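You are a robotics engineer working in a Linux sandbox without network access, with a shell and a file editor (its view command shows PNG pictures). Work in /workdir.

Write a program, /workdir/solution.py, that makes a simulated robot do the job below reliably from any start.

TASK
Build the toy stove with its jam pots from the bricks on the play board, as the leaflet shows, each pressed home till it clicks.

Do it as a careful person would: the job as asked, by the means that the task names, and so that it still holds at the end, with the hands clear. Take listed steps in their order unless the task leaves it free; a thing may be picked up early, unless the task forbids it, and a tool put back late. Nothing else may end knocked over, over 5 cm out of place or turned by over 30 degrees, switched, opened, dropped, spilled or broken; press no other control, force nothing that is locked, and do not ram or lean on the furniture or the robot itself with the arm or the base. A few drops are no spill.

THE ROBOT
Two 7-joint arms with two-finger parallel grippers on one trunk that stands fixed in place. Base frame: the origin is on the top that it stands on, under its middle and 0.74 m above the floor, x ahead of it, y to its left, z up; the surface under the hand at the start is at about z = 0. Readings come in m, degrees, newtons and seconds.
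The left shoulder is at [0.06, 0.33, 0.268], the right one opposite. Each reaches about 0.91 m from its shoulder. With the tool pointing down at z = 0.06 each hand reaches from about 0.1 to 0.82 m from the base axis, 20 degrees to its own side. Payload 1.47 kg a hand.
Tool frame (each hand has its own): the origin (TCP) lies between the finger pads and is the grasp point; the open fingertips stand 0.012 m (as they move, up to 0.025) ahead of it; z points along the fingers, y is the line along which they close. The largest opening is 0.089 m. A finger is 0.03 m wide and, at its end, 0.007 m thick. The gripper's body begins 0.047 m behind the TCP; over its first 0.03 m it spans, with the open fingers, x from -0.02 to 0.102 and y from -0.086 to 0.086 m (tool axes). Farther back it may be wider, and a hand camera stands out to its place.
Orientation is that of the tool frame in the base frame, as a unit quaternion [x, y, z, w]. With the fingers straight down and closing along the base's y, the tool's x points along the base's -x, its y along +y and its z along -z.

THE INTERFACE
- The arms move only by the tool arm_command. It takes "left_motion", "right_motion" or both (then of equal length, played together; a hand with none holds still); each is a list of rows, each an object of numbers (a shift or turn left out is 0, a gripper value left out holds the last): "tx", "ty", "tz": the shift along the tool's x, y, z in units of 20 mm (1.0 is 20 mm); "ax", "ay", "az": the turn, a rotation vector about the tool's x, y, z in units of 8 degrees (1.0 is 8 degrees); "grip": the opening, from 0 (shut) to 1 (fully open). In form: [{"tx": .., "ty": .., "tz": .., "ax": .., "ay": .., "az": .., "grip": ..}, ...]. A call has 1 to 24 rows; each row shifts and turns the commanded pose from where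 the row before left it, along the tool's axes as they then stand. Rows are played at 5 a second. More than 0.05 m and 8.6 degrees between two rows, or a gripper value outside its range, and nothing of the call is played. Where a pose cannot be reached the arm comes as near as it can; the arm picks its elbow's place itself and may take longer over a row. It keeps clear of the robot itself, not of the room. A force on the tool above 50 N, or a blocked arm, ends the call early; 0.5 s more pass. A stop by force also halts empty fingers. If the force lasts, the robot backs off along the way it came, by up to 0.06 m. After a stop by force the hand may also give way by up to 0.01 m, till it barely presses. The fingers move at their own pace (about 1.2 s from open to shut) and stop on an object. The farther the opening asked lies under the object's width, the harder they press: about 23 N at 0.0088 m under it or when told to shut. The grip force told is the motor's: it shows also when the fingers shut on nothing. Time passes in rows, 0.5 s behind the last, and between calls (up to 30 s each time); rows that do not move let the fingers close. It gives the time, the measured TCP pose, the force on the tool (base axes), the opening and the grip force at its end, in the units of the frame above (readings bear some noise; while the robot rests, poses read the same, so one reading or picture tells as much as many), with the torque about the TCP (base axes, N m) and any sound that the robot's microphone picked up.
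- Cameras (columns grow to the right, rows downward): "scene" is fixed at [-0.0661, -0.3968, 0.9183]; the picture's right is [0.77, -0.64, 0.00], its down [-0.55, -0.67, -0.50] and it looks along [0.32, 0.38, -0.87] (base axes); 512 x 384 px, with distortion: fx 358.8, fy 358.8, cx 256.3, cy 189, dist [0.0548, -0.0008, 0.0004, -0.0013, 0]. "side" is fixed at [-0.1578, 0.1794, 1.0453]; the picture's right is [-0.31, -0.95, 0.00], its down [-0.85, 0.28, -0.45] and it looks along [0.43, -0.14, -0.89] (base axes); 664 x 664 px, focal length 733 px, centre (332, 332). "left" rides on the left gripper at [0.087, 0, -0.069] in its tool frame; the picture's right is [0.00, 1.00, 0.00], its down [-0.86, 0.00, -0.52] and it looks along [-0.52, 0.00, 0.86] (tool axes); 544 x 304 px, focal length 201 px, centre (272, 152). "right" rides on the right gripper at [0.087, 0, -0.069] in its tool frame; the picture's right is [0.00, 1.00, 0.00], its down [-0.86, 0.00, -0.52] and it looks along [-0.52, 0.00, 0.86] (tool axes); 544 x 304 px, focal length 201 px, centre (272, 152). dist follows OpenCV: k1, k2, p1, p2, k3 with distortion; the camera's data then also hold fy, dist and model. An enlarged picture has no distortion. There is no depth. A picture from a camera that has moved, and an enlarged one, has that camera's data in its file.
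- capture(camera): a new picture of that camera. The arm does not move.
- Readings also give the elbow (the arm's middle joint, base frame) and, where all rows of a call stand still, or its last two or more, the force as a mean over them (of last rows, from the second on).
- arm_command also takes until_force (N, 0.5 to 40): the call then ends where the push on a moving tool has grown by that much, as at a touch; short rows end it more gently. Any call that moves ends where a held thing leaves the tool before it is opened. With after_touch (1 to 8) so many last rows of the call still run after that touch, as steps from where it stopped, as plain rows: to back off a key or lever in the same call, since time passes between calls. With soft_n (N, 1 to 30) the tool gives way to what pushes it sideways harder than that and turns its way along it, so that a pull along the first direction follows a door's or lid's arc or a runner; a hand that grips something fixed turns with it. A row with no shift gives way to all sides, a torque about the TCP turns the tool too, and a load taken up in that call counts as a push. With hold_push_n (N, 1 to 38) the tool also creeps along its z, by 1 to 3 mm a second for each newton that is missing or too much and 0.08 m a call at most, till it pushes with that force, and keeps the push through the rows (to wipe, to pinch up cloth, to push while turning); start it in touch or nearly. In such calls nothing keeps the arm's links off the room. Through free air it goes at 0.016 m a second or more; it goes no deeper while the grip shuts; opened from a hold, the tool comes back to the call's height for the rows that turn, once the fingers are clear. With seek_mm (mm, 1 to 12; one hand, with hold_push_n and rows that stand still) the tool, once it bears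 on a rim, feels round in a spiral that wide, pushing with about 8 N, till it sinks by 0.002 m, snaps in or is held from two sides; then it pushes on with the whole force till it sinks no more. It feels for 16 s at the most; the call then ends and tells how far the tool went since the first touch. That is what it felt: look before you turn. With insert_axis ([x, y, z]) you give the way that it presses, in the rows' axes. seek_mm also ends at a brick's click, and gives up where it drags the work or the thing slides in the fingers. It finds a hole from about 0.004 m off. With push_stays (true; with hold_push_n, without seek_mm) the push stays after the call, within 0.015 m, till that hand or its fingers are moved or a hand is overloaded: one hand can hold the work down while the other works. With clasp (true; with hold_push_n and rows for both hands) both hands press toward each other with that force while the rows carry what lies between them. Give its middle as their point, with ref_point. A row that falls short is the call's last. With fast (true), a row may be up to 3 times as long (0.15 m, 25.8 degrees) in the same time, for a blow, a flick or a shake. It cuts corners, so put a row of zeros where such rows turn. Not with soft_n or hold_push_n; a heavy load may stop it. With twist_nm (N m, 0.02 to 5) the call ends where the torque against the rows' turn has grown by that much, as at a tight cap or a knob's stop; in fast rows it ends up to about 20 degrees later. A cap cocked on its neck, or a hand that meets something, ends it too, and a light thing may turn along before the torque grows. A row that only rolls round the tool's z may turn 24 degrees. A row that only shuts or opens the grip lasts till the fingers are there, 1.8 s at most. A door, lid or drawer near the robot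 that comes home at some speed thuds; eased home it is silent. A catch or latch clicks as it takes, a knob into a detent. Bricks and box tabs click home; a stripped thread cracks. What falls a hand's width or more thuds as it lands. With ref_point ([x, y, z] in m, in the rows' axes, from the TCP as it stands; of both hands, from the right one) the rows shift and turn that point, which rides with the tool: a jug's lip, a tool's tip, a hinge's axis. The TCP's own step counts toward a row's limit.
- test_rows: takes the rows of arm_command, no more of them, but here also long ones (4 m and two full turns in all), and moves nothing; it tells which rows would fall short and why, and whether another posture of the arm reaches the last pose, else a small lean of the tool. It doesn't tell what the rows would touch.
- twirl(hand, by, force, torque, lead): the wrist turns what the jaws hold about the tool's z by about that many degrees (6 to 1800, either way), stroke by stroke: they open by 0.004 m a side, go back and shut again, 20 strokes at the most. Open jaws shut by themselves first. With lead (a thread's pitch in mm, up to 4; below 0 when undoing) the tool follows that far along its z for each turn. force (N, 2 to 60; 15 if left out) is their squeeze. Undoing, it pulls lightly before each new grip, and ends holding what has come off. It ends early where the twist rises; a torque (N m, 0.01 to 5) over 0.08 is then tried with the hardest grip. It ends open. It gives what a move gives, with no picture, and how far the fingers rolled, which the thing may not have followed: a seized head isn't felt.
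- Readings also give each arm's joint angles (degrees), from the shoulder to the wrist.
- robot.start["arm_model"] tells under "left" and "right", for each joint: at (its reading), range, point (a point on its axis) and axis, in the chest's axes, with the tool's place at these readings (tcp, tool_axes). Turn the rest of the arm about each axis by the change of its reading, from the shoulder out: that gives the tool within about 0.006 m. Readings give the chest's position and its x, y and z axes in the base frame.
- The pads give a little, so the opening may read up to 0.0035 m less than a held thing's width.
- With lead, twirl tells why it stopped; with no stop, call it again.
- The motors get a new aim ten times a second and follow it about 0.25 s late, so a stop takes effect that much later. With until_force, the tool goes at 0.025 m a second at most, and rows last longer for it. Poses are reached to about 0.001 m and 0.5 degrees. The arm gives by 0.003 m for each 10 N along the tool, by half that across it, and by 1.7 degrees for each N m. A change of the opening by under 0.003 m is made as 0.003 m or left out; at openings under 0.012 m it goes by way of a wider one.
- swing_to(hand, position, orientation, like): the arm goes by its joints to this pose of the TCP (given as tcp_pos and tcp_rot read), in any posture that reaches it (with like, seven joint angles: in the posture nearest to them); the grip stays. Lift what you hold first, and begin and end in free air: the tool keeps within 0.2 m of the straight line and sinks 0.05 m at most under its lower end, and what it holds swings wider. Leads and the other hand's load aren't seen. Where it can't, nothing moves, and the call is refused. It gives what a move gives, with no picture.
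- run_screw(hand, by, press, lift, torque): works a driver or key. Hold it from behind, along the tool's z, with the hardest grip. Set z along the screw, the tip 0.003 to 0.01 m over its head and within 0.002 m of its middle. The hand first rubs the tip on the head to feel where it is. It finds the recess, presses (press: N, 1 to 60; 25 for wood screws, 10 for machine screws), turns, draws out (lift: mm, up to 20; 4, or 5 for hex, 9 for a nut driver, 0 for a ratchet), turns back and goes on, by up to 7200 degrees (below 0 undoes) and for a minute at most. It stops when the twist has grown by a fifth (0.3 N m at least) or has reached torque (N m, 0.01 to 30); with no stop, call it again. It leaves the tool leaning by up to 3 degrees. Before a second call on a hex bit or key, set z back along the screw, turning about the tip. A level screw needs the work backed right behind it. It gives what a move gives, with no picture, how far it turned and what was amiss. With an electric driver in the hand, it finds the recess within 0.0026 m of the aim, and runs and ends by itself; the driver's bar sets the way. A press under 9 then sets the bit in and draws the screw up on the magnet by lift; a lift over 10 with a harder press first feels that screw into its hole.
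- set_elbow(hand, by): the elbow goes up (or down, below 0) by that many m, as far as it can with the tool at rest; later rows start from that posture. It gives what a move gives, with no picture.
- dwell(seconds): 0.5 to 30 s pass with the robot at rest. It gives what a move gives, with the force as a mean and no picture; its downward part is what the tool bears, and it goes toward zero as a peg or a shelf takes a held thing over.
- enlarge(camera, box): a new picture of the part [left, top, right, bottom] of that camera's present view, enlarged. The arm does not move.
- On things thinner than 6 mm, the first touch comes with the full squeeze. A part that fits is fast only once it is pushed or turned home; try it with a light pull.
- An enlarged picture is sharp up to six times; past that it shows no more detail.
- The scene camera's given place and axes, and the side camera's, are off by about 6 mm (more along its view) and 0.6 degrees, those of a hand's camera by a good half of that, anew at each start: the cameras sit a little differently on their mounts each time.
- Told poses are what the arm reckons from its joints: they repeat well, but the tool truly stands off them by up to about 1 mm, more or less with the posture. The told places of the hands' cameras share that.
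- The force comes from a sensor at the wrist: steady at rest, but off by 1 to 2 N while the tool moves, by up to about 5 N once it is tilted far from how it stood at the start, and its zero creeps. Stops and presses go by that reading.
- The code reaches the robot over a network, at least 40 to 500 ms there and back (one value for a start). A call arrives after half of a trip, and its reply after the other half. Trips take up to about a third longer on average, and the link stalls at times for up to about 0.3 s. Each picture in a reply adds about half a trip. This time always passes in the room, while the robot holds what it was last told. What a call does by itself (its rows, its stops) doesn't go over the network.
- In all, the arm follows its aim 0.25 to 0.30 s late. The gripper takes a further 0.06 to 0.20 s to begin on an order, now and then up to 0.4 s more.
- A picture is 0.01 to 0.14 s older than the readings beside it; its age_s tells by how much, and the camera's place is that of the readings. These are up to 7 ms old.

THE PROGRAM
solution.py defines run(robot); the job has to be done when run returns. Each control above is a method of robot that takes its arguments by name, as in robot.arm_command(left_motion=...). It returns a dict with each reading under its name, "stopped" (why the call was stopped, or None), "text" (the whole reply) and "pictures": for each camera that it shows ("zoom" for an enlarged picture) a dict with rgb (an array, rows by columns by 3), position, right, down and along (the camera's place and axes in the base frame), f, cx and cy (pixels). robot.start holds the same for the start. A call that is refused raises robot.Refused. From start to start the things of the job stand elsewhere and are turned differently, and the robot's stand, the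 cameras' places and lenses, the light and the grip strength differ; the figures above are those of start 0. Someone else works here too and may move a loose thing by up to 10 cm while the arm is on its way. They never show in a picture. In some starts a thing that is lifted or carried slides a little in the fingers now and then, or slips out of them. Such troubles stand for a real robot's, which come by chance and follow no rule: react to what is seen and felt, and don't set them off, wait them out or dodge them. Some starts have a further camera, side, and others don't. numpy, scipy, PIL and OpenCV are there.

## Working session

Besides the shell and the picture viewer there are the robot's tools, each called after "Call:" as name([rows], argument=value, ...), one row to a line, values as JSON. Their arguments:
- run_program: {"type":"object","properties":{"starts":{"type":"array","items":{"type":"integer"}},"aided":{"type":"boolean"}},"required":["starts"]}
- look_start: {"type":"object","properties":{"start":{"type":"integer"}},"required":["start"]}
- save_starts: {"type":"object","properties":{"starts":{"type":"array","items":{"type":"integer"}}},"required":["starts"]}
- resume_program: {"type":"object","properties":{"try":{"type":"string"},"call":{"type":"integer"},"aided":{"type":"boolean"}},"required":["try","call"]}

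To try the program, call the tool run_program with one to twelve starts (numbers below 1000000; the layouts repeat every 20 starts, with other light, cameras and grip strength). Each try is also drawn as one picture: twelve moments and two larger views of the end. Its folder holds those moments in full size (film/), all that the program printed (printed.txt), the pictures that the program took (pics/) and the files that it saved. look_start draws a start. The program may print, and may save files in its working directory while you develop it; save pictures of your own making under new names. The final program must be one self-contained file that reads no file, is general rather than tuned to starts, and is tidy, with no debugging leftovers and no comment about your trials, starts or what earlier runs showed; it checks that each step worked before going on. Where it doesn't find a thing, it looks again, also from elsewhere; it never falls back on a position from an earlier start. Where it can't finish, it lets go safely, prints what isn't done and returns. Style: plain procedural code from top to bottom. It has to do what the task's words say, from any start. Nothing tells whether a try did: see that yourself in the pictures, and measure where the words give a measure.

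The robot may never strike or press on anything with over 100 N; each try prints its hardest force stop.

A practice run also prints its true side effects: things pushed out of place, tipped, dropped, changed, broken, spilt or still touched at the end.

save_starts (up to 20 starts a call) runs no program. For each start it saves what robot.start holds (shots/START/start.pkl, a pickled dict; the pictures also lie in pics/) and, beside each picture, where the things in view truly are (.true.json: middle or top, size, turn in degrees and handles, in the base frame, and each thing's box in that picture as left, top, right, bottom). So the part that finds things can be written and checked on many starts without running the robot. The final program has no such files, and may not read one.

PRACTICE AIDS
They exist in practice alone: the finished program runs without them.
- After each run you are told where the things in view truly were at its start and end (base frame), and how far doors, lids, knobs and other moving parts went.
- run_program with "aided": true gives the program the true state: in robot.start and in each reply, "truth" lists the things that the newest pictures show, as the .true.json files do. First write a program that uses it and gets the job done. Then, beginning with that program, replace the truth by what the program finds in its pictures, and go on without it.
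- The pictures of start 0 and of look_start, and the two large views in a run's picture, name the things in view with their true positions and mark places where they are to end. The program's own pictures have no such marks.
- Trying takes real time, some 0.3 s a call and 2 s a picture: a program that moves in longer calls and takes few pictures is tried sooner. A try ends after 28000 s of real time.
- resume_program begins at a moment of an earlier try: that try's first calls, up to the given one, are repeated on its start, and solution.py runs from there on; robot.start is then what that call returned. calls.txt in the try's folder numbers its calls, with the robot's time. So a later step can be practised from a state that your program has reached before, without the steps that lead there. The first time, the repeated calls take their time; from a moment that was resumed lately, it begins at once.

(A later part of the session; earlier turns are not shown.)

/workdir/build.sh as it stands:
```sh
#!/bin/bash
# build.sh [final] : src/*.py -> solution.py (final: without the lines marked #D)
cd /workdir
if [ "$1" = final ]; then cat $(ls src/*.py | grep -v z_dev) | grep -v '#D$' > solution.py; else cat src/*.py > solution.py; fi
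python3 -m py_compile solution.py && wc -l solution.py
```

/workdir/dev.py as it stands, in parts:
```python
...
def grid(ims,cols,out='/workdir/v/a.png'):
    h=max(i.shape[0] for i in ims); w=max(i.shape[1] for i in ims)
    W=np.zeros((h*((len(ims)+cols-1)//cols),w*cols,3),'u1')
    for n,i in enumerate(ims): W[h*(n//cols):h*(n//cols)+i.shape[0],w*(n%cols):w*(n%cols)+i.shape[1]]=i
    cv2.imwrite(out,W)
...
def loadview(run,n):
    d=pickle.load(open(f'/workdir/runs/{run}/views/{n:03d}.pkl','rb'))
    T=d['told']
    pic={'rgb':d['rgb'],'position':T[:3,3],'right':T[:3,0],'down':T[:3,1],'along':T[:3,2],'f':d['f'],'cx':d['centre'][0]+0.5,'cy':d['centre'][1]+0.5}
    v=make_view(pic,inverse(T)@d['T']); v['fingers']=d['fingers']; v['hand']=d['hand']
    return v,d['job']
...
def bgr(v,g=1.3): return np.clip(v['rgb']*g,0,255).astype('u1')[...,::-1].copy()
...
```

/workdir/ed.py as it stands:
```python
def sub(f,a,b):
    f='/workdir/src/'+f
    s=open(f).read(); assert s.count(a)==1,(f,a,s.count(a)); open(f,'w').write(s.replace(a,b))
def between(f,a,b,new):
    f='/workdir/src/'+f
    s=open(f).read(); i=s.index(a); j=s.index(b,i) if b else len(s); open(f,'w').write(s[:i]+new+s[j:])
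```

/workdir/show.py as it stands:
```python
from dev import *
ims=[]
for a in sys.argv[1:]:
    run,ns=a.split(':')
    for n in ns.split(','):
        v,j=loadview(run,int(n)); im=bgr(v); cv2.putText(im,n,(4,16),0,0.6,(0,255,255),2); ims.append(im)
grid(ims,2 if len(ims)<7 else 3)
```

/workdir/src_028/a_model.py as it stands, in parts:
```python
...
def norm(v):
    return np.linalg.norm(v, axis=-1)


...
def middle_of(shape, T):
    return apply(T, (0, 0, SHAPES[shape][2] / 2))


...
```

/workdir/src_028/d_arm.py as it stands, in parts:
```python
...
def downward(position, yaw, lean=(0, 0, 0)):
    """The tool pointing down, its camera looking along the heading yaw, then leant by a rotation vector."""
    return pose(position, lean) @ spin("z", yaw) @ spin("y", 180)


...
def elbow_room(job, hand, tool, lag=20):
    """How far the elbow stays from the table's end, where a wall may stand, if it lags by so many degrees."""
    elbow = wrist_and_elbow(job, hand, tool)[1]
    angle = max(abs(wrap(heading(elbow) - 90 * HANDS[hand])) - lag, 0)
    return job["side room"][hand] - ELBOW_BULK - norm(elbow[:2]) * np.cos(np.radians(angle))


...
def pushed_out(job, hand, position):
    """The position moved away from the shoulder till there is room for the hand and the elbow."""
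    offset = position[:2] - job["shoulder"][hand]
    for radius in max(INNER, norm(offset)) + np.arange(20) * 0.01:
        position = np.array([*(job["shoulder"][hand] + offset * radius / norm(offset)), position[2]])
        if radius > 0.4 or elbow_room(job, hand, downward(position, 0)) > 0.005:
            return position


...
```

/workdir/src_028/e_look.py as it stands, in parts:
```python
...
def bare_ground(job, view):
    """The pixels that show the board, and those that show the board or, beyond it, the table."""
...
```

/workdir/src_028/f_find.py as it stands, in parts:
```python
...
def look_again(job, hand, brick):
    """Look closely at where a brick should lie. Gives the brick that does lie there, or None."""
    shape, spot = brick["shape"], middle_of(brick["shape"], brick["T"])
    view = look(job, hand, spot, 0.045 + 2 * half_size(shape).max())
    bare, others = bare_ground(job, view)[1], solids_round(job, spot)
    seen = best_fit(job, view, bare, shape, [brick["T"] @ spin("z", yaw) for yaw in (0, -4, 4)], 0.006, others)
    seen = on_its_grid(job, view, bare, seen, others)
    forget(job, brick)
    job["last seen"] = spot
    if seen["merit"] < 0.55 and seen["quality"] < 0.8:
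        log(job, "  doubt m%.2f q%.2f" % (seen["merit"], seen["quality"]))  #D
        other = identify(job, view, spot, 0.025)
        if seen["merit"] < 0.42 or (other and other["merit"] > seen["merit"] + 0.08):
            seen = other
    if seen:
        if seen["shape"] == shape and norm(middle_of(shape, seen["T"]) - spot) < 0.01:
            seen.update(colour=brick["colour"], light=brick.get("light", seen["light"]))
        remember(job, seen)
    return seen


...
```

```bash
cd /workdir && cat simplan.py; grep -E "elbow" runs/028_start38/log.txt | awk '$NF<0.06' | cut -c1-120; sed -n 100,135p runs/028_start38/log.txt | cut -c1-200
```

```text
from dev import *
import dev
dev.VERBOSE=False
def desc(job,plan):
    y,lean=yaw_and_lean(plan['tool'])
    return '%s c%.1f at %s lean %.0f roll %.0f r %.2f'%(plan['hand'][0],plan['cost'],np.round(plan['tool'][:2,3],2),np.degrees(norm(lean)),wrist_roll(job,plan['hand'],plan['tool']),norm(wrist_offset(job,plan['hand'],plan['tool'])))
full='-v' in sys.argv
for run in [a for a in sys.argv[1:] if a!='-v']:
    job=pickle.load(open(run+'/job.pkl','rb')); t0=time.time(); job.setdefault('shoulder height',0.268); update_room(job); print(run,job['side room'])
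    for step in STEPS:
        job['tried']=[]
        for k in range(6):
            bricks=[b for b in job['loose'] if (b['colour'],b['shape'])==step[:2]]
            t=time.time(); holds=seat_holds(job,step,bricks)
            plan=choose_plan(job,step,holds,k==0)
            if plan and plan['placing'] is not None:
                job['busy']=plan['hand']
                G=plan['placing']
                if full or plan['cost']>6.5: print('  ',step[:2],desc(job,plan),'| holds',len(holds),'place',np.round(G[:3,3]*1000,1),'yaw %.0f'%yaw_and_lean(G)[0],'%.1fs'%(time.time()-t))
                forget(job,plan['brick']); break
            if not plan: print('  ',step[:2],'NO PLAN',len(holds),[fmt(b['T']) for b in bricks]); forget(job,bricks[0]); break
            job['busy']=plan['hand']; forget(job,plan['brick'])
            hold=dict(plan['hold'],colour=step[0]); t1=time.time()
            rest=resting_plan(job,plan['hand'],hold,step,holds)
            if not rest: print('  ',step[:2],'NO REST',desc(job,plan)); break
            T=rest['tool']@hold['H']
            print('  ',step[:2],'RELAY',desc(job,plan),'->',fmt(T),'c%.1f'%rest['cost'],'%.1fs %.1fs'%(t1-t,time.time()-t1))
            T=pose((0,0,-apply(T,surface_points(step[1]))[:,2].min()+cell_value(job['floor'],T[:3,3])))@T
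            job['loose'].append({'colour':step[0],'shape':step[1],'T':T})
        job['model'].append((step[1],seat_of(step)))
    print('   time %.1f'%(time.time()-t0))
  96.6     elbow [0.013 0.38  0.558] off 0.006 room 0.035
 115.7     elbow [0.002 0.391 0.554] off 0.020 room 0.030
 117.2     elbow [-0.013  0.403  0.547] off 0.040 room 0.018
 120.1     elbow [-0.051  0.425  0.527] off 0.079 room -0.004
 123.1     elbow [-0.116  0.401  0.498] off 0.092 room 0.020
  96.6     picture 16 left zoom 4.1
  96.6   identify [614. 185.  14.] | 2x3 brick m0.75 q0.79 h0.00 o0.11 t0 | 3x3 plate m0.42 q0.57 h0.10 o0.13 t0 | round plate m0.32 q0.61 h0.00 o0.11 t0
  96.6   found white 2x3 brick [614.1 184.9   0. ] [  0.    0.  106.5] raw z -0.6 m 0.75 [ 0.02  0.12 -0.02 -0.28]
  96.6     picture 17 left zoom 4.1
  96.6   identify [107. 192.  14.] | 2x3 brick m0.74 q0.78 h0.00 o0.09 t0 | 3x3 plate m0.21 q0.46 h0.13 o0.16 t0 | round plate m0.21 q0.53 h0.00 o0.08 t3
  96.6   found black 2x3 brick [105.1 193.2   0. ] [ 0.   0.  96.1] raw z -0.5 m 0.74 [ 0.01  0.29 -0.01 -2.75]
  96.6     picture 18 left zoom 4.6
  96.6   identify [343. 275.  14.] | small round brick m0.69 q0.75 h0.00 o0.16 t0 | 1x2 brick m0.21 q0.38 h0.04 o0.34 t3 | round plate m-0.50 q0.23 h0.51 o0.56 t4
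  96.6   found red small round brick [343.  278.5   0. ] [ 0.   0.  10.5] raw z -0.5 m 0.69 [ 1.62  1.77 -0.48 -2.39]
  96.6     picture 19 left zoom 3.9
  96.6   identify [397. 151.  14.] | round plate m-0.25 q0.13 h0.08 o0.56 t91 | round plate m-0.66 q0.10 h0.48 o0.41 t4 | 2x3 brick m-0.66 q0.10 h0.56 o0.49 t19
 115.7     > l 3  [346.1 144.7 250.2] yaw 86.4 lean 0.1 F [0.3, 0.4, -0.7] w 88.8 0 [ 42 -26  -8 138  -4  68 -57]
 115.7     elbow [0.002 0.391 0.554] off 0.020 room 0.030
 117.2     > l 3  [363.8 208.7 249.8] yaw 85.8 lean 0.2 F [-0.1, -0.3, -0.4] w 88.8 0 [ 38 -30 -14 140  -7  69 -66]
 117.2     elbow [-0.013  0.403  0.547] off 0.040 room 0.018
 118.5     lifted [-0.013  0.402  0.547] off 0.040 [ 38. -30. -14. 140.  -7.  69. -66.]
 120.1     > l 3  [353.5 287.  250.8] yaw 87.2 lean 0.3 F [0.4, -0.1, -0.4] w 88.8 0 [ 33 -39 -20 145 -13  72 -72]
 120.1     elbow [-0.051  0.425  0.527] off 0.079 room -0.004
 121.5     lifted [-0.059  0.395  0.533] off 0.047 [ 24. -37. -13. 145.  -8.  71. -77.]
 123.1     > l 3  [309.2 358.3 249.8] yaw 90.2 lean 0.2 F [0.2, -0.1, -0.3] w 88.8 0 [ 17 -49 -18 151 -14  78 -82]
 123.1     elbow [-0.116  0.401  0.498] off 0.092 room 0.020
 124.5     lifted [-0.117  0.374  0.504] off 0.064 [ 10. -48. -13. 151. -10.  76. -86.]
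 124.5     picture 20 left zoom 1.0
 129.2     > l 13  [305.1 340.8 249.9] yaw -177.6 lean 0.3 F [0.5, 0.4, -0.3] w 88.8 0 [-14 -48   8 152   6  77  -7]
 129.2     elbow [-0.117  0.28   0.502] off 0.043 room 0.465
 130.5     lifted [-0.117  0.28   0.502] off 0.043 [-13. -48.   8. 152.   6.  77.  -7.]
 132.7     > r 4  [ 297.7 -419.3  250.2] yaw 170.4 lean 0.5 F [-0.2, 0.1, 0.0] w 88.8 0 [-20 -46   0 151   0  75 -10]
 132.7     elbow [-0.103 -0.27   0.51 ] off 0.001 room 0.263
 134.7     > r 5  [ 303.7 -358.5  250.8] yaw -164.3 lean 0.1 F [-0.4, 0.1, -0.1] w 88.8 0 [-10 -48   3 152   2  76 -25]
 134.7     elbow [-0.118 -0.296  0.504] off 0.013 room 0.237
 136.6     > r 5  [ 302.8 -293.9  250.4] yaw -138.8 lean 0.5 F [0.1, 0.1, -0.1] w 88.8 0 [  2 -47   5 151   4  77 -37]
 136.6     elbow [-0.121 -0.33   0.505] off 0.026 room 0.203
 138.6     > r 5  [ 291.7 -233.3  250.1] yaw -112.7 lean 0.2 F [-0.2, -0.1, -0.3] w 88.8 0 [ 13 -47   8 151   6  76 -50]
 138.6     elbow [-0.115 -0.363  0.506] off 0.037 room 0.170
 140.3     > r 4  [ 289.7 -171.5  250.1] yaw -90.2 lean 0.2 F [-0.2, 0.2, 0.0] w 88.8 0 [ 22 -40  10 147   7  73 -62]
 140.3     elbow [-0.082 -0.378  0.525] off 0.042 room 0.155
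```

```bash
cd /workdir && python3 - <<'E'
from ed import *
sub('d_arm.py','elbow_room(job, hand, downward(position, 0)) > 0.005','elbow_room(job, hand, downward(position, 0)) > 0.025')
E
grep -v -E "^ *[0-9.]+ +(>|elbow|lifted)" runs/028_start38/log.txt | awk '$1>204 && $1<485' | cut -c1-220 | head -90
```

```text
 204.7     picture 36 right zoom 1.0
 204.7 MISSING [] 16
 204.7 STEP 1 ('black', '2x3 brick', 3, 1, 0, 90)
 204.7 plan left RELAY black cost 5.38 tool [107.6 170.4  31.8] [180.   12.  -83.9] H [-15.8   0.   35.9] [180. -12. 180.]
 217.2     picture 37 left zoom 3.0
 217.2   doubt m0.47 q0.77
 217.2   identify [105. 193.  10.] | 2x3 brick m0.47 q0.77 h0.00 o0.13 t0 | 2x3 brick m0.47 q0.77 h0.00 o0.13 t0 | 2x3 brick m0.47 q0.77 h0.00 o0.13 t0
 217.2   found black 2x3 brick [105.6 194.    0. ] [ 0.   0.  96.1] raw z -0.1 m 0.47 [ 0.1   0.3  -0.02 -2.3 ]
 217.2   again [ 0.7 -0.6  0. ] [ 0.  0. -0.]
 256.8     picture 38 left zoom 2.6
 256.8   hold [-0.3  0.3 -0.2] [-0.1  0.  -0. ] q 0.75 H [-16.3   0.6  36.5] [ 179.8  -12.  -180. ]
 263.6     picture 39 left zoom 2.6
 263.6   hold [ 0.5 -0.1 -0.1] [ 0.  -0.1 -0. ] q 0.71 H [-16.8   0.5  36.7] [ 179.9  -11.9 -180. ]
 269.9     picture 40 left zoom 3.0
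 269.9   found black 2x3 brick [ 397.5 -131.9    6. ] [   0.     0.  -119.9] raw z 5.9 m 0.76 [-0.07 -0.02 -0.02 -3.03]
 269.9 plan right direct black cost 2.24 tool [ 397.5 -131.9   38.7] [180.    0.   60.1] H [ 0.   0.  32.7] [180.   0. 180.]
 279.8     picture 41 right zoom 2.8
 279.8   found black 2x3 brick [ 397.1 -132.2    6. ] [   0.     0.  -120.5] raw z 6.4 m 0.76 [ 0.02  0.06 -0.01 -2.54]
 279.8   again [ 0.5 -0.2  0. ] [ 0.   0.  -0.6]
 293.4     picture 42 right zoom 2.4
 293.4   hold [-0.6  0.5 -0. ] [-0.3  0.5 -0.4] q 0.74 H [ 1.  -0.  32.7] [ 179.6   -0.4 -179.6]
 293.4     picture 43 right zoom 1.4
 293.4   plate [ 278.1 -140.8    6. ] [  0.   -0.1 -88.5] q 0.83 outline 0.000
 298.8     picture 44 right zoom 1.9
 298.8   hold [ 0.3  0.  -0.2] [0.1 0.  0.3] q 0.62 H [ 0.7 -0.  32.9] [ 179.7   -0.5 -179.9]
 298.8   plate [ 278.  -140.8    6.1] [ -0.    0.  -88.5] q 0.79 outline 0.000
 298.8   hover [-0.7 -0.3  8.3] [   0.3    0.1 -179.7]
 301.1   before [ 0.4 -0.2  4.7] [-0.1  0.1 -0.1]
 310.3   after True [ 0.6  0.  -0.4] [ 0.   0.  -0.2]
 314.3     picture 45 right zoom 2.0
 314.3   plate [ 277.2 -141.4    6.3] [ -0.   -0.  -88.8] q 0.80 outline 0.000
 314.3   proud [-0.   0.  -0.1] [-0.  0. -0.] q 0.68
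 314.3 STEP 2 ('white', '2x3 brick', 1, 1, 0, 90)
 314.3 plan right direct white cost 2.16 tool [ 448.4 -220.8   37.4] [180.    0.  -13.1] H [-2.5  0.  31.4] [180.   0. -90.]
 318.3     picture 46 right zoom 2.8
 318.3   found white 2x3 brick [ 446.  -221.6    6. ] [ 0.   0.  76.6] raw z 6.1 m 0.72 [ 0.06  0.07 -0.02 -0.54]
 318.3   again [-1.3 -0.3  0. ] [ 0.   0.  -0.3]
 332.3     picture 47 right zoom 2.3
 332.3   hold [-0.2  0.2 -0.1] [-0.2  0.  -0.1] q 0.80 H [-2.1 -0.1 30.5] [179.7   0.2 -89.7]
 332.3     picture 48 right zoom 1.6
 332.3   plate [ 277.1 -141.1    6.3] [  0.2  -0.  -88.7] q 0.83 outline 0.000
 337.9     picture 49 right zoom 1.9
 337.9   hold [ 0.2 -0.2  0.2] [0.3 0.2 0.2] q 0.81 H [-1.9 -0.3 30.3] [179.9   0.1 -89.9]
 337.9   plate [ 277.  -141.2    6.2] [ -0.   -0.  -88.8] q 0.73 outline 0.000
 337.9   hover [-0.4  2.   7.7] [   0.1    0.4 -179.6]
 341.5   before [ 0.2 -0.5  6.6] [ 0.1 -0.1 -0.1]
 350.7   after True [ 0.6 -0.4  0.4] [ 0.2 -0.1 -0.3]
 354.1     picture 50 right zoom 2.0
 354.1   plate [ 276.  -141.6    6.3] [ -0.   -0.1 -89.3] q 0.81 outline 0.000
 354.1   proud [0.  0.  0.3] [-0.4  0.   0. ] q 0.85
 354.1 STEP 3 ('white', '2x3 brick', 5, 1, 0, 90)
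 354.1 plan left direct white cost 2.78 tool [222.3  42.5  37.4] [-180.     0.  -109.7] H [-2.5  0.  31.4] [180.   0.  90.]
 364.4     picture 51 left zoom 2.8
 364.4   doubt m0.41 q0.73
 364.4   identify [223.  45.  16.] | 2x3 brick m0.41 q0.73 h0.01 o0.09 t0 | 2x3 brick m0.41 q0.73 h0.01 o0.09 t0 | 2x3 brick m0.41 q0.73 h0.01 o0.09 t0
 399.8     picture 52 left zoom 1.0
 399.8     picture 53 left zoom 4.0
 399.8   identify [220.  43.  14.] | 2x3 brick m0.82 q0.85 h0.00 o0.06 t0 | round plate m0.34 q0.57 h0.00 o0.06 t3 | 3x3 plate m0.15 q0.50 h0.30 o0.09 t0
 399.8   found white 2x3 brick [224.2  44.5   6. ] [  0.    0.  160.6] raw z 6.2 m 0.82 [-0.03 -0.02 -0.03 -0.62]
 399.8     picture 54 left zoom 3.2
 399.8   identify [357. 191.  14.] | 1x6 brick m-0.77 q0.30 h0.88 o0.38 t17 | 2x3 brick m-0.77 q0.19 h0.78 o0.36 t17 | 1x6 brick m-0.82 q0.23 h0.88 o0.35 t0
 399.8 plan left direct white cost 2.58 tool [312.9 172.7  37.4] [180.    0.  -17.7] H [-2.5  0.  31.4] [-180.    0.  -90.]
 416.6     picture 55 left zoom 2.8
 416.6   doubt m0.53 q0.73
 416.6   identify [311. 173.  16.] | 2x3 brick m0.53 q0.73 h0.01 o0.08 t0 | 2x3 brick m0.53 q0.73 h0.01 o0.08 t0 | 2x3 brick m0.53 q0.73 h0.01 o0.08 t0
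 416.6   found white 2x3 brick [312.2 172.8   6. ] [ 0.   0.  72.4] raw z 5.9 m 0.53 [ 0.07  0.09 -0.02 -0.76]
 416.6   again [-0.2 -1.8  0. ] [0. 0. 0.]
 459.5     picture 56 left zoom 2.4
 459.5   hold [-0.1  0.1 -0.6] [-0.5 -0.1  0.4] q 0.73 H [-3.  -0.1 32. ] [179.8   0.  -90.5]
 459.5     picture 57 left zoom 1.6
 459.5   plate [ 275.5 -141.3    6. ] [ -0.1   0.4 -88.8] q 0.66 outline 0.000
 465.1     picture 58 left zoom 1.9
 465.1   hold [-0.2 -0.4  0.5] [0.  0.2 0. ] q 0.72 H [-2.6  0.1 31.5] [179.9  -0.1 -90.5]
 465.1   plate [ 275.5 -141.4    6. ] [  0.1   0.2 -88.9] q 0.59 outline 0.000
 465.1   hover [-0.6 -2.2  8.3] [-0.4  0.3  0.4]
 467.6   before [0.3 0.1 5.9] [ 0.  -0.2 -0.1]
 481.2   after True [ 0.1 -0.  -0.1] [-0.3  0.  -0.1]
 484.6     picture 59 left zoom 2.0
 484.6   plate [ 275.8 -140.9    6.2] [ -0.    0.2 -89.2] q 0.68 outline 0.000
 484.6   proud [-0.  -0.   0.3] [ 0.3  0.  -0.1] q 0.71
 484.6 STEP 4 ('orange', '2x3 brick', 3, 1, 0.0192, 90)
 484.6 plan right direct orange cost 2.20 tool [ 427.  -373.2   37.4] [-180.     0.   -93.2] H [ 0.   0.  31.4] [180.   0.  90.]
```

```bash
cd /workdir && cat > t6.py <<'E'
from dev import *
run=sys.argv[1]
J=pickle.load(open(f'runs/{run}/job.pkl','rb'))
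ims=[]
for n in map(int,sys.argv[2].split(',')):
    v,job=loadview(run,n); job=dict(J,**job)
    ob,bare=bare_ground(job,v)
    ims+= [bgr(v), np.uint8(np.dstack([ob*255,bare*255,bare*0]))]
    print(n,job['tones'][v['hand']])
    print(np.round(v['tone'][20:300:70,20:540:130],2).reshape(4,-1))
grid(ims,2)
E
python3 t6.py 028_start38 37,51,55
```

```text
37 (array([-0.18975735,  0.06370592,  4.840378  ], dtype=float32), array([0.37425852, 0.1036613 , 4.6924224 ], dtype=float32))
[[0.37 0.1  4.64 0.53 0.13 3.62 0.5  0.13 3.7  0.39 0.09 4.24]
 [0.38 0.11 4.46 0.54 0.11 3.56 0.34 0.06 1.99 0.42 0.1  4.08]
 [0.41 0.12 4.61 0.34 0.1  4.48 0.16 0.08 2.81 0.41 0.1  4.24]
 [0.39 0.1  4.6  0.4  0.11 3.04 0.46 0.1  3.83 0.38 0.11 3.19]]
51 (array([-0.18975735,  0.06370592,  4.840378  ], dtype=float32), array([0.37425852, 0.1036613 , 4.6924224 ], dtype=float32))
[[-0.21  0.07  4.75 -0.19  0.06  4.68 -0.17  0.07  4.45  0.34  0.11  4.82]
 [-0.2   0.06  4.75 -0.19  0.07  4.48 -0.16  0.07  4.1   0.39  0.1   4.52]
 [-0.2   0.06  4.58 -0.08  0.06  3.53  0.19  0.07  3.97  0.43  0.11  4.11]
 [-0.21  0.06  4.59 -0.1   0.06  3.74 -0.04  0.07  3.45  0.45  0.12  4.09]]
55 (array([-0.18975735,  0.06370592,  4.840378  ], dtype=float32), array([0.37425852, 0.1036613 , 4.6924224 ], dtype=float32))
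[[ 0.52  0.11  3.91 -0.07  0.07  3.89 -0.15  0.05  4.17 -0.18  0.06  4.68]
 [ 0.58  0.11  3.66  0.5   0.1   3.78  0.03  0.07  3.58 -0.17  0.07  4.6 ]
 [ 0.5   0.11  3.93  0.42  0.11  4.1   0.14  0.06  4.4  -0.19  0.07  4.76]
 [ 0.45  0.1   4.19  0.39  0.11  4.35 -0.19  0.06  4.69 -0.19  0.06  4.75]]
```

View /workdir/v/a.png

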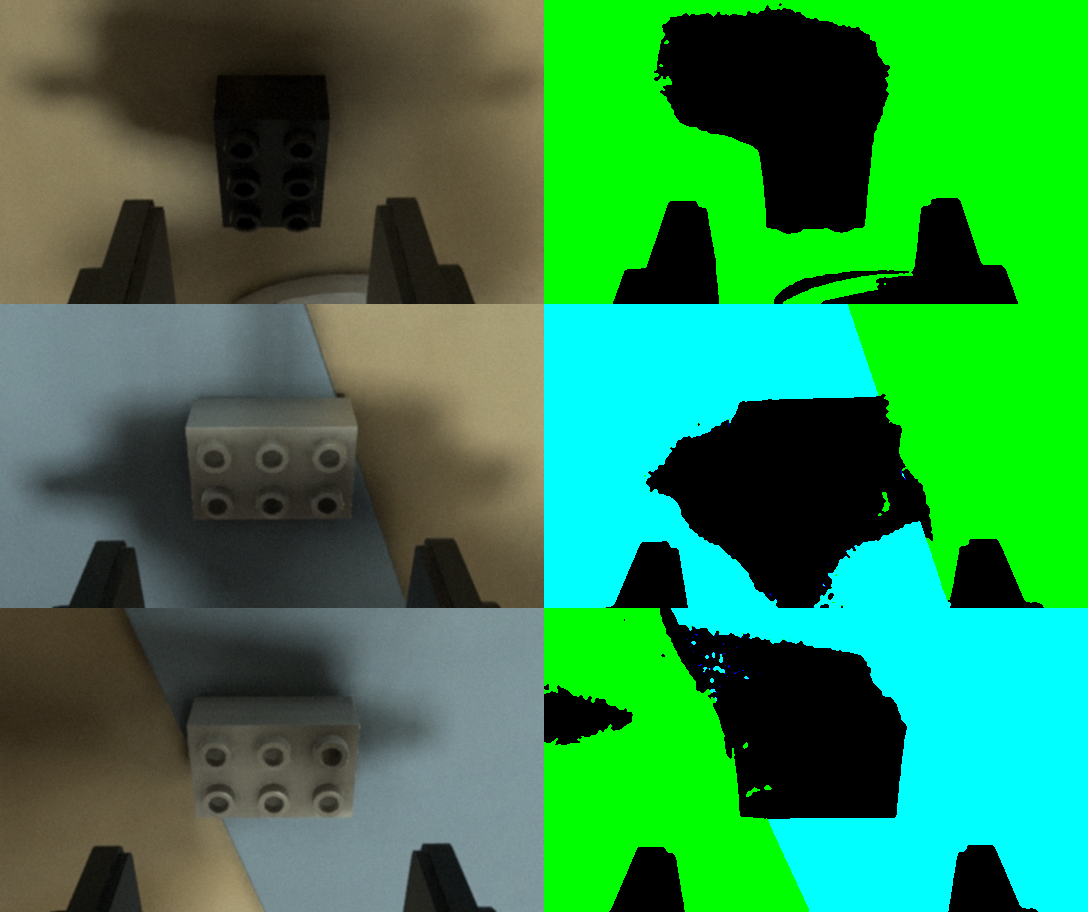

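```bash
cd /workdir && python3 - <<'E'
from ed import *
sub('f_find.py','''    if seen["merit"] < 0.55 and seen["quality"] < 0.8:
''','''    unmoved = norm(middle_of(shape, seen["T"]) - spot) < 0.003
    if seen["merit"] < 0.55 and seen["quality"] < (0.68 if unmoved else 0.8):
''')
E
./build.sh; grep -v -E "^ *[0-9.]+ +(>|elbow|lifted)" runs/028_start38/log.txt | awk '$1>673 && $1<700' | cut -c1-220 | head -20;  grep -v -E "^ *[0-9.]+ +(>|elbow|lifted)" runs/028_start38/log.txt | awk '$1>827 && $1<850' | cut -c1-250 | head -30
```

```text
2223 solution.py
 673.5     picture 79 right zoom 2.0
 673.5   plate [ 275.2 -140.8    6.6] [ -0.1   0.  -90.2] q 0.82 outline 0.000
 673.5   proud [ 0.   0.  -0.4] [-0.  -0.1  0. ] q 0.75
 673.5 STEP 8 ('grey', '3x3 plate', 4, 1, 0.0384, 0)
 673.5 plan right direct grey cost 6.77 tool [ 163.1 -527.6   24.7] [180.    0.   28.4] H [ 0.   0.  24.7] [180.   0.  -0.]
 673.5   no way to [ 163.1 -527.6   84.7] [180.    0.   28.4]
 673.5 plan right direct grey cost 6.77 tool [ 163.1 -527.6   24.7] [-180.     0.  -151.6] H [ 0.   0.  24.7] [-180.    0. -180.]
 673.5   no way to [ 163.1 -527.6   84.7] [-180.     0.  -151.6]
 673.5 plan right RELAY grey cost 7.67 tool [ 184.  -516.3   24.7] [-180.     0.  -151.6] H [23.8  0.  24.7] [180.   0. 180.]
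 686.5     picture 80 right zoom 2.6
 686.5   found grey 3x3 plate [ 163.7 -527.6    0. ] [ 0.   0.  28.4] raw z 0.2 m 0.85 [ 0.06  0.13 -0.02 -1.87]
 686.5   again [ 0.5 -0.3  0. ] [ 0.  0. -0.]
 697.1     picture 81 right zoom 2.1
 697.1   hold [-0.4  0.1 -0.8] [ 0.3 -0.2 -0.4] q 0.85 H [24.   0.2 24.5] [-179.9    0.2 -179.9]
 827.4     picture 97 right zoom 2.0
 827.4   plate [ 274.4 -142.1    6.2] [ -0.1   0.1 -90. ] q 0.78 outline 0.000
 827.4   proud [-0.  0. -0.] [-0.  -0.1  0. ] q 0.83
 827.4 STEP 10 ('purple', 'round brick', 1, 1, 0.0448, 0)
 827.4 plan left direct purple cost 4.63 tool [ 156.1 -226.    32.7] [180.    0.  -33.6] H [-2.5 -0.  32.7] [180.   0. -90.]
 834.3   other arm gap 22
 834.3   test_rows: left hand would fall short: row 7.. (row 7: the arm would meet the other arm; short by 0.05 m and 3.0 degrees; no clear posture reaches the last pose from here; it does with the tool turned by [-15.0,
 834.3   other arm gap 22
 834.3   test_rows: left hand would fall short: row 8.. (row 8: the arm would meet the other arm; short by 0.04 m and 0.0 degrees; no clear posture reaches the last pose from here; it does with the tool turned by [-15.0,
 834.3   other arm gap -0
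 834.3   other arm gap -0
 834.3   other arm gap -14
 834.3   other arm gap -14
 834.3   other arm gap -15
 834.3   other arm gap -15
 834.3   no way to [ 156.1 -226.    92.7] [180.    0.  -33.6]
 834.3 plan left direct purple cost 5.07 tool [ 151.9 -223.2   32.7] [180.    0.  146.4] H [-2.5 -0.  32.7] [180.   0.  90.]
 834.3   other arm gap 22
 834.3   test_rows: left hand would fall short: row 7.. (row 7: the arm would meet the other arm; short by 0.051 m and 17.0 degrees; no clear posture reaches the last pose from here; it does with the tool turned by [-3.0
 834.3   other arm gap 22
 834.3   test_rows: left hand would fall short: row 8.. (row 8: the arm would meet the other arm; short by 0.045 m and 0.0 degrees; no clear posture reaches the last pose from here; it does with the tool turned by [-3.0.
 834.3   other arm gap -1
 834.3   other arm gap -1
 834.3   other arm gap -15
 834.3   other arm gap -15
 834.3   other arm gap -16
 834.3   other arm gap -16
 834.3   no way to [ 151.9 -223.2   92.7] [180.    0.  146.4]
 834.3 plan left direct purple cost 5.12 tool [ 155.4 -222.5   32.7] [180.    0.   56.4] H [-2.5  0.  32.7] [180.   0.   0.]
 834.3   other arm gap 13
```

Call:
run_program(starts=[39,30,25])

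```text
start 39: the program ran to its end; ended at 1115 s after 732 calls; force stops 0; side effects: none; picture: runs/029_start39/film.png
truly, at the start (base frame, m): green base plate middle [0.278, -0.091, 0.011], turned -88.0 degrees; black two-by-three brick middle [0.314, 0.324, 0.012], turned -71.0 degrees; white two-by-three brick middle [0.511, 0.135, 0.015], turned 96.0 degrees; white two-by-three brick middle [0.55, 0.271, 0.012], turned -17.0 degrees; orange two-by-three brick middle [0.366, -0.204, 0.018], turned 39.0 degrees; white two-by-three brick middle [0.379, 0.124, 0.018], turned -75.0 degrees; white two-by-three brick middle [0.364, 0.254, 0.017], turned -11.0 degrees; dark grey three-by-three building plate middle [0.506, -0.194, 0.01], turned -68.0 degrees; dark grey three-by-three building plate middle [0.219, -0.3, 0.011], turned -166.0 degrees; white one-by-six brick middle [0.152, -0.15, 0.012], turned -135.0 degrees; purple round brick middle [0.303, -0.22, 0.018], turned -95.0 degrees; blue round brick middle [0.229, 0.354, 0.012], turned -153.0 degrees; red round plate middle [0.297, -0.481, 0.005], turned 82.0 degrees; blue round brick middle [0.155, 0.057, 0.012], turned 116.0 degrees; yellow one-by-two brick middle [0.589, 0.16, 0.012], turned 162.0 degrees; black round plate middle [0.171, -0.455, 0.005], turned -72.0 degrees
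truly, at the end (base frame, m): green base plate middle [0.279, -0.09, 0.011], turned -90.0 degrees; black two-by-three brick middle [0.271, -0.09, 0.024], turned -180.0 degrees; white two-by-three brick middle [0.271, -0.122, 0.043], turned 180.0 degrees; white two-by-three brick middle [0.271, -0.058, 0.043], turned -180.0 degrees; orange two-by-three brick middle [0.271, -0.09, 0.043], turned 0.0 degrees; white two-by-three brick middle [0.271, -0.058, 0.024], turned -180.0 degrees; white two-by-three brick middle [0.271, -0.122, 0.024], turned -180.0 degrees; dark grey three-by-three building plate middle [0.271, -0.066, 0.056], turned -180.0 degrees; dark grey three-by-three building plate middle [0.271, -0.114, 0.056], turned 90.0 degrees; white one-by-six brick middle [0.287, -0.09, 0.069], turned -90.0 degrees; purple round brick middle [0.263, -0.058, 0.069], turned 180.0 degrees; blue round brick middle [0.263, -0.122, 0.088], turned 90.0 degrees; red round plate middle [0.263, -0.058, 0.082], turned 0.0 degrees; blue round brick middle [0.263, -0.122, 0.069], turned 0.0 degrees; yellow one-by-two brick middle [0.287, -0.09, 0.088], turned 90.0 degrees; black round plate middle [0.263, -0.122, 0.101], turned 180.0 degrees

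start 30: the program ran to its end; ended at 1203 s after 686 calls; force stops 0; side effects: none; picture: runs/029_start30/film.png
truly, at the start (base frame, m): green base plate middle [0.286, -0.084, 0.011], turned -87.0 degrees; black two-by-three brick middle [0.452, 0.064, 0.018], turned -60.0 degrees; white two-by-three brick middle [0.422, 0.147, 0.018], turned -149.0 degrees; white two-by-three brick middle [0.394, 0.274, 0.015], turned 86.0 degrees; orange two-by-three brick middle [0.435, -0.37, 0.018], turned -132.0 degrees; white two-by-three brick middle [0.279, 0.34, 0.012], turned 91.0 degrees; white two-by-three brick middle [0.285, 0.196, 0.018], turned 111.0 degrees; dark grey three-by-three building plate middle [0.469, -0.138, 0.011], turned 176.0 degrees; dark grey three-by-three building plate middle [0.314, -0.197, 0.011], turned -3.0 degrees; white one-by-six brick middle [0.151, -0.247, 0.012], turned -156.0 degrees; purple round brick middle [0.129, -0.168, 0.012], turned -51.0 degrees; blue round brick middle [0.16, -0.055, 0.012], turned 56.0 degrees; red round plate middle [0.258, -0.319, 0.011], turned 167.0 degrees; blue round brick middle [0.067, 0.159, 0.012], turned 94.0 degrees; yellow one-by-two brick middle [0.155, 0.05, 0.012], turned -5.0 degrees; black round plate middle [0.17, -0.464, 0.005], turned -66.0 degrees
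truly, at the end (base frame, m): green base plate middle [0.285, -0.084, 0.011], turned -88.0 degrees; black two-by-three brick middle [0.277, -0.084, 0.024], turned -178.0 degrees; white two-by-three brick middle [0.278, -0.116, 0.024], turned -178.0 degrees; white two-by-three brick middle [0.276, -0.052, 0.043], turned 1.0 degrees; orange two-by-three brick middle [0.277, -0.084, 0.043], turned 2.0 degrees; white two-by-three brick middle [0.278, -0.116, 0.043], turned 2.0 degrees; white two-by-three brick middle [0.276, -0.052, 0.024], turned 1.0 degrees; dark grey three-by-three building plate middle [0.278, -0.108, 0.056], turned -178.0 degrees; dark grey three-by-three building plate middle [0.276, -0.06, 0.056], turned 91.0 degrees; white one-by-six brick middle [0.293, -0.084, 0.069], turned 92.0 degrees; purple round brick middle [0.268, -0.052, 0.069], turned -178.0 degrees; blue round brick middle [0.27, -0.116, 0.069], turned 92.0 degrees; red round plate middle [0.268, -0.052, 0.082], turned 92.0 degrees; blue round brick middle [0.27, -0.116, 0.088], turned 2.0 degrees; yellow one-by-two brick middle [0.293, -0.084, 0.088], turned -89.0 degrees; black round plate middle [0.177, -0.541, 0.005], turned -66.0 degrees
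Not built in: black round plate
Not built in: red small round brick

start 25: the program ran to its end; ended at 981 s after 670 calls; force stops 0; side effects: none; picture: runs/029_start25/film.png
truly, at the start (base frame, m): green base plate middle [0.278, 0.009, 0.011], turned -88.0 degrees; black two-by-three brick middle [0.472, 0.089, 0.018], turned -86.0 degrees; white two-by-three brick middle [0.383, 0.286, 0.018], turned 159.0 degrees; white two-by-three brick middle [0.389, 0.111, 0.018], turned 73.0 degrees; orange two-by-three brick middle [0.421, -0.313, 0.018], turned 163.0 degrees; white two-by-three brick middle [0.226, 0.33, 0.018], turned -156.0 degrees; white two-by-three brick middle [0.262, 0.178, 0.018], turned 9.0 degrees; dark grey three-by-three building plate middle [0.392, -0.199, 0.011], turned 88.0 degrees; dark grey three-by-three building plate middle [0.304, -0.168, 0.011], turned 152.0 degrees; white one-by-six brick middle [0.274, -0.284, 0.018], turned 64.0 degrees; purple round brick middle [0.195, -0.408, 0.012], turned 39.0 degrees; blue round brick middle [0.405, 0.036, 0.018], turned -171.0 degrees; red round plate middle [0.114, -0.165, 0.005], turned -142.0 degrees; blue round brick middle [0.514, 0.287, 0.015], turned -125.0 degrees; yellow one-by-two brick middle [0.166, 0.043, 0.012], turned -60.0 degrees; black round plate middle [0.148, -0.076, 0.005], turned 92.0 degrees
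truly, at the end (base frame, m): green base plate middle [0.274, 0.01, 0.011], turned -89.0 degrees; black two-by-three brick middle [0.266, 0.01, 0.024], turned 1.0 degrees; white two-by-three brick middle [0.265, 0.042, 0.043], turned 1.0 degrees; white two-by-three brick middle [0.265, 0.042, 0.024], turned 1.0 degrees; orange two-by-three brick middle [0.266, 0.01, 0.043], turned -179.0 degrees; white two-by-three brick middle [0.266, -0.022, 0.043], turned -179.0 degrees; white two-by-three brick middle [0.266, -0.022, 0.024], turned 1.0 degrees; dark grey three-by-three building plate middle [0.266, -0.014, 0.056], turned -89.0 degrees; dark grey three-by-three building plate middle [0.265, 0.034, 0.056], turned -89.0 degrees; white one-by-six brick middle [0.282, 0.01, 0.069], turned 91.0 degrees; purple round brick middle [0.257, 0.042, 0.069], turned -89.0 degrees; blue round brick middle [0.258, -0.022, 0.069], turned 1.0 degrees; red round plate middle [0.257, 0.042, 0.082], turned 91.0 degrees; blue round brick middle [0.258, -0.022, 0.088], turned -179.0 degrees; yellow one-by-two brick middle [0.282, 0.01, 0.088], turned -89.0 degrees; black round plate middle [0.258, -0.022, 0.101], turned -179.0 degrees
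```

```bash
cd /workdir; python3 rep.py 029_start39 029_start30 029_start25 2>&1 | cut -c1-330; grep -v -E "^ *[0-9.]+ +(>|elbow|lifted)" runs/029_start30/log.txt | sed -n '/STEP 15/,$p' | cut -c1-250 | head -90
```

```text
== 029_start39
 225.1 MISSING [] 16
225.1  1 black 2x3 brick: [l d 2.3] e0.5 click@18 p0.3(q.81)
275.7  2 white 2x3 brick: [l d 2.4] e0.1 click@22 p0.(q.91)
314.2  3 white 2x3 brick: [l d 2.4] hold(-0,-1,0|-4,-1,1 q0.82) e0.7 SEEK click@26 p0.4(q.87)
374.4  4 orange 2x3 brick: [r d 2.2] e0.4 click@18 p-0.(q.83)
413.0  5 white 2x3 brick: [l d 2.9] e0.4 SEEK click@13 p-0.(q.84)
470.6  6 white 2x3 brick: [l d 7.2] e0.4 click@13 p-0.1(q.79)
508.9  7 grey 3x3 plate: [l R 6.6] [r d 4.6] e0.4 miss-0.4 sits [-0.2 0.2 0.2] [-0.1 0. -0. ] p-0.3(q.79) TIPS click@16 p-0.5(q.79)
602.1  8 grey 3x3 plate: [r R 7.8] [r d 4.5] e0.4 SEEK click@26 p0.(q.82)
678.9  9 white 1x6 brick: [l d 3.7] e0.3 click@22 p0.(q.89)
719.7 10 purple round bri: [r d 2.6] e0.5 click@13 p-0.3(q.75)
760.4 11 blue round bri: [l d 2.5] hold(-0,2,-1|-0,-0,-0 q0.82) e0.4 click@18 p-0.2(q.72)
801.1 12 red round pla: [r d 5.2] e0.3 click@13 p-0.2(q.77)
840.8 13 blue round bri: [l R 4.1] [r d 2.1] e0.3 click@13 p0.1(q.76)
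916.7 14 yellow 1x2 brick: [l R 8.1] [r d 4.2] e0.4 click@13 p0.2(q.84)
992.3 15 black round pla: [r R 6.6] [r d 2.6] e0.5 click@18 p-0.4(q.69)
1054.7 16 red small rou: [l d 3.3] e0.6 SEEK click@13 p-0.(q.89)
== 029_start30
 141.3 MISSING [] 16
141.3  1 black 2x3 brick: [l d 2.5] e0.7 click@18 p0.1(q.67)
185.5  2 white 2x3 brick: [l d 2.4] e0.9 click@18 p0.1(q.87)
221.9  3 white 2x3 brick: [l d 2.4] e0.6 click@18 p0.4(q.78)
251.4  4 orange 2x3 brick: [r d 2.2] e0.3 click@18 p-0.2(q.81)
289.7  5 white 2x3 brick: [l d 2.6] e0.4 click@18 p0.1(q.79)
327.5  6 white 2x3 brick: [l d 3.4] e0.1 click@18 p-0.2(q.75)
365.9  7 grey 3x3 plate: [r d 4.5] e0.6 click@26 p-0.3(q.83)
408.2  8 grey 3x3 plate: [r d 4.6] e0.4 click@26 p0.(q.82)
442.5  9 white 1x6 brick: [r R 4.8] [r d 2.2] e0.4 click@18 p0.1(q.90)
498.2 10 purple round bri: [l d 4.3] short short short NOWAY [l d 4.3] short short short NOWAY [l d 4.4] NOWAY [l d 5.2] short short short NOWAY short short short NOWAY short short short NOWAY short short short NOWAY short short short NOWAY short short short NOWAY short short short NOWAY touch@547.4 [l d 2.2] e0.4 click@13 p0.1(
598.9 11 blue round bri: [r d 2.6] e0.7 click@13 p-0.3(q.77)
640.6 12 red round pla: [r d 5.7] e0.3 click@18 p-0.1(q.77)
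672.4 13 blue round bri: [l R 4.6] [r d 2.1] e0.3 click@13 p-0.3(q.76)
744.2 14 yellow 1x2 brick: [l d 4.4] e0.1 click@13 p-0.2(q.73)
781.7 15 black round pla: [r R 6.3] doubt NOPLAN NOPLAN NOPLAN NOPLAN NOPLAN NOPLAN NOPLAN NOPLAN NOPLAN NOPLAN NOPLAN NOPLAN NOPLAN
== 029_start25
 129.8 MISSING [] 16
129.8  1 black 2x3 brick: [l d 2.4] e0.4 click@18 p0.1(q.64)
167.8  2 white 2x3 brick: [l d 2.4] doubt [l d 2.4] e0.4 click@13 p0.1(q.87)
252.7  3 white 2x3 brick: [l d 2.1] e0.4 click@13 p0.3(q.78)
279.8  4 orange 2x3 brick: [r d 2.2] STOP( the held thing left the tool; the commanded @298.3) LOST [r d 2.0] e0.4 click@13 HEARD(pop@330.8) miss0.1 sits [ 0.2 -0.2 0.1] [ 0.2 -0.1 -179.7] p0.3(q.83) TIPS click@16 p0.(q.83)
349.3  5 white 2x3 brick: [l d 2.6] e0.5 click@13 p-0.1(q.81)
385.7  6 white 2x3 brick: [l R 4.1] [l d 2.4] hold(-0,0,-2|-1,0,-0 q0.81) e0.2 click@18 p-0.1(q.78)
441.1  7 grey 3x3 plate: [r d 4.5] e0.3 click@26 p-0.2(q.80)
486.5  8 grey 3x3 plate: [r d 4.5] e0.8 click@26 p-0.(q.81)
532.5  9 white 1x6 brick: [r d 3.3] e0.3 click@18 p-0.(q.89)
562.8 10 purple round bri: [r R 8.6] [r d 2.3] e0.5 click@13 p0.2(q.78)
625.5 11 blue round bri: [l d 2.6] e0.3 click@13 p0.3(q.70)
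667.5 12 red round pla: [r d 7.4] NOWAY [r d 4.4] e0.4 click@13 p-0.3(q.75)
734.3 13 blue round bri: [l d 3.6] e0.4 click@13 p-0.4(q.68)
771.8 14 yellow 1x2 brick: [l d 4.0] e0.8 click@13 HEARD(pop@801.4) miss0.1 sits [0.9 0.2 0.5] [ 0. -0.1 -180. ] p0.4(q.81) HEARD(click@813.3) p0.5(q.82)
816.1 15 black round pla: [r d 2.8] e0.2 click@26 p-0.2(q.74)
863.8 16 red small rou: [l d 3.3] e0.2 miss2.6 sits [0.8 0.3 2.9] [ 0.5 1.3 59.6] p-2.1(q.43) p2.3(q.30) p-3.1(q.19) p-3.4(q.37) [l d 4.7] e0.6 SEEK click@13 p0.3(q.76)
 781.7 STEP 15 ('black', 'round plate', 5, 1, 0.0832, 0)
 781.7 plan right RELAY black cost 6.34 tool [ 172.2 -463.9   28.6] [180.   12.   -5.5] H [ 4.8 -0.  28.2] [173.9  10.4 -30.6]
 793.3     picture 121 right zoom 3.5
 793.3   found black round plate [ 170.9 -464.2    0. ] [ 0.   0.  24.4] raw z -0.5 m 0.86 [-0.05  0.16 -0.04 -3.03]
 793.3   again [-0.3 -0.3  0. ] [ 0.  0. -0.]
 801.5     picture 122 right zoom 3.5
 801.5   doubt m-1.03 q0.11
 801.5   identify [ 171. -464.    3.] | round plate m-0.93 q0.22 h1.00 o0.38 t21 | round plate m-0.98 q0.18 h1.00 o0.41 t7 | round plate m-1.00 q0.18 h1.00 o0.45 t92
 811.0     picture 123 right zoom 1.0
 811.0     picture 124 right zoom 4.1
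 811.0   identify [ 181. -535.   14.] | round plate m0.81 q0.85 h0.00 o0.09 t0 | small round brick m-1.06 q0.43 h0.14 o0.43 t8
 811.0   found black round plate [ 177.9 -541.1    0. ] [ 0.   0.  23.6] raw z -1.1 m 0.81 [ 0.03  0.07  0.01 -2.53]
 811.0 no plan
 811.0 SHOVE ('black', 'round plate') None
 843.5     picture 125 right zoom 1.0
 843.5     picture 126 right zoom 4.1
 843.5   identify [ 182. -535.   14.] | round plate m0.78 q0.82 h0.00 o0.09 t0 | small round brick m-1.12 q0.40 h0.17 o0.43 t9
 843.5   found black round plate [ 177.7 -541.2    0. ] [ 0.   0.  23.7] raw z -0.7 m 0.78 [ 0.03  0.08  0.01 -2.51]
 843.5 no plan
 843.5 SHOVE ('black', 'round plate') None
 876.1     picture 127 right zoom 1.0
 876.1     picture 128 right zoom 4.1
 876.1   identify [ 182. -535.   14.] | round plate m0.78 q0.82 h0.00 o0.09 t0 | small round brick m-1.11 q0.42 h0.19 o0.38 t6
 876.1   found black round plate [ 177.6 -541.2    0. ] [ 0.   0.  23.6] raw z -0.9 m 0.78 [ 0.03  0.08  0.01 -2.52]
 876.1 no plan
 876.1 SHOVE ('black', 'round plate') None
 908.7     picture 129 right zoom 1.0
 908.7     picture 130 right zoom 4.1
 908.7   identify [ 181. -535.   14.] | round plate m0.81 q0.86 h0.01 o0.10 t0 | small round brick m-1.11 q0.40 h0.18 o0.40 t6
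 908.7   found black round plate [ 177.8 -541.1    0. ] [ 0.   0.  23.6] raw z -0.9 m 0.81 [ 0.03  0.08  0.01 -2.52]
 908.7 no plan
 908.7 SHOVE ('black', 'round plate') None
 941.3     picture 131 right zoom 1.0
 941.3     picture 132 right zoom 4.1
 941.3   identify [ 180. -536.   14.] | round plate m0.77 q0.82 h0.01 o0.10 t0 | small round brick m-1.07 q0.46 h0.21 o0.37 t6
 941.3   found black round plate [ 177.7 -541.1    0. ] [ 0.   0.  23.7] raw z -0.8 m 0.77 [ 0.03  0.07  0.01 -2.53]
 941.3 no plan
 941.3 SHOVE ('black', 'round plate') None
 973.9     picture 133 right zoom 1.0
 973.9     picture 134 right zoom 4.1
 973.9   identify [ 181. -535.   14.] | round plate m0.77 q0.82 h0.01 o0.10 t0 | small round brick m-1.08 q0.47 h0.22 o0.39 t8
 973.9   found black round plate [ 177.7 -540.8    0. ] [ 0.   0.  23.6] raw z -1.0 m 0.77 [ 0.03  0.08  0.01 -2.52]
 973.9 no plan
 973.9 SHOVE ('black', 'round plate') None
1006.4     picture 135 right zoom 1.0
1006.4     picture 136 right zoom 4.1
1006.4   identify [ 181. -535.   14.] | round plate m0.79 q0.83 h0.00 o0.10 t0 | small round brick m-1.03 q0.46 h0.13 o0.46 t10
1006.4   found black round plate [ 177.6 -541.     0. ] [ 0.   0.  23.6] raw z -0.9 m 0.79 [ 0.03  0.08  0.01 -2.55]
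1006.4 no plan
1006.4 SHOVE ('black', 'round plate') None
1039.2     picture 137 right zoom 1.0
1039.2     picture 138 right zoom 4.1
1039.2   identify [ 182. -535.   14.] | round plate m0.80 q0.84 h0.00 o0.10 t0 | small round brick m-1.10 q0.43 h0.20 o0.36 t5
1039.2   found black round plate [ 177.8 -541.1    0. ] [ 0.   0.  23.6] raw z -1.0 m 0.80 [ 0.03  0.08  0.01 -2.52]
1039.2 no plan
1039.2 SHOVE ('black', 'round plate') None
1071.7     picture 139 right zoom 1.0
1071.7     picture 140 right zoom 4.1
1071.7   identify [ 181. -536.   14.] | round plate m0.81 q0.85 h0.01 o0.09 t0 | small round brick m-1.13 q0.37 h0.18 o0.39 t6
1071.7   found black round plate [ 177.8 -541.1    0. ] [ 0.   0.  23.7] raw z -1.0 m 0.81 [ 0.03  0.08  0.01 -2.53]
1071.7 no plan
1071.7 SHOVE ('black', 'round plate') None
1104.3     picture 141 right zoom 1.0
1104.3     picture 142 right zoom 4.1
1104.3   identify [ 181. -535.   14.] | round plate m0.79 q0.83 h0.00 o0.09 t0 | small round brick m-1.08 q0.44 h0.19 o0.37 t4
1104.3   found black round plate [ 177.7 -541.     0. ] [ 0.   0.  23.5] raw z -0.6 m 0.79 [ 0.03  0.08  0.01 -2.53]
1104.3 no plan
1104.3 SHOVE ('black', 'round plate') None
1136.9     picture 143 right zoom 1.0
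1136.9     picture 144 right zoom 4.1
1136.9   identify [ 182. -535.   14.] | round plate m0.80 q0.84 h0.00 o0.10 t0 | small round brick m-1.09 q0.43 h0.21 o0.34 t4
1136.9   found black round plate [ 177.7 -541.1    0. ] [ 0.   0.  23.7] raw z -0.7 m 0.80 [ 0.03  0.07  0.01 -2.56]
1136.9 no plan
1136.9 SHOVE ('black', 'round plate') None
1169.5     picture 145 right zoom 1.0
1169.5     picture 146 right zoom 4.1
1169.5   identify [ 180. -536.   14.] | round plate m0.79 q0.83 h0.00 o0.09 t0 | small round brick m-1.07 q0.42 h0.14 o0.43 t9
1169.5   found black round plate [ 177.6 -541.2    0. ] [ 0.   0.  23.8] raw z -0.8 m 0.79 [ 0.03  0.08  0.01 -2.57]
1169.5 no plan
1169.5 SHOVE ('black', 'round plate') None
1202.1     picture 147 right zoom 1.0
1202.1     picture 148 right zoom 4.1
1202.1   identify [ 180. -536.   14.] | round plate m0.79 q0.83 h0.01 o0.09 t0 | small round brick m-1.08 q0.46 h0.20 o0.41 t9
1202.1   found black round plate [ 177.8 -541.1    0. ] [ 0.   0.  23.6] raw z -1.1 m 0.79 [ 0.03  0.07  0.01 -2.55]
1202.1 no plan
1202.1 SHOVE ('black', 'round plate') None
```

```bash
cd /workdir && cat showmap.py | head -30; python3 show.py 029_start30:121,122,123,124; cp v/a.png v/b.png; python3 showmap.py runs/029_start30
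```

```text
from dev import *
import os
ims=[]
for run in sys.argv[1:]:
    if not os.path.exists(f'{run}/job.pkl'): continue
    j=pickle.load(open(f'{run}/job.pkl','rb'))
    im=np.full(CELLS.shape[:2]+(3,),255,'u1')
    im[np.isinf(j['slant of seen'])]=(200,200,200)
    im[j['slant of bare']>j['slant of seen']+0.25]=(0,200,255)
    im[j['floor']>0]=(255,200,150)
    im[j['room']==0]=(0,0,200)
    im[footprints(j)]=(0,0,0)
    im=im[::-1,::-1].copy(); im=cv2.resize(im,None,fx=SC if 'SC' in dir() else 1,fy=1,interpolation=cv2.INTER_NEAREST)
    cv2.putText(im,run.split('start')[1],(3,15),0,0.5,(0,0,0)); ims.append(im)
grid(ims,3)
```

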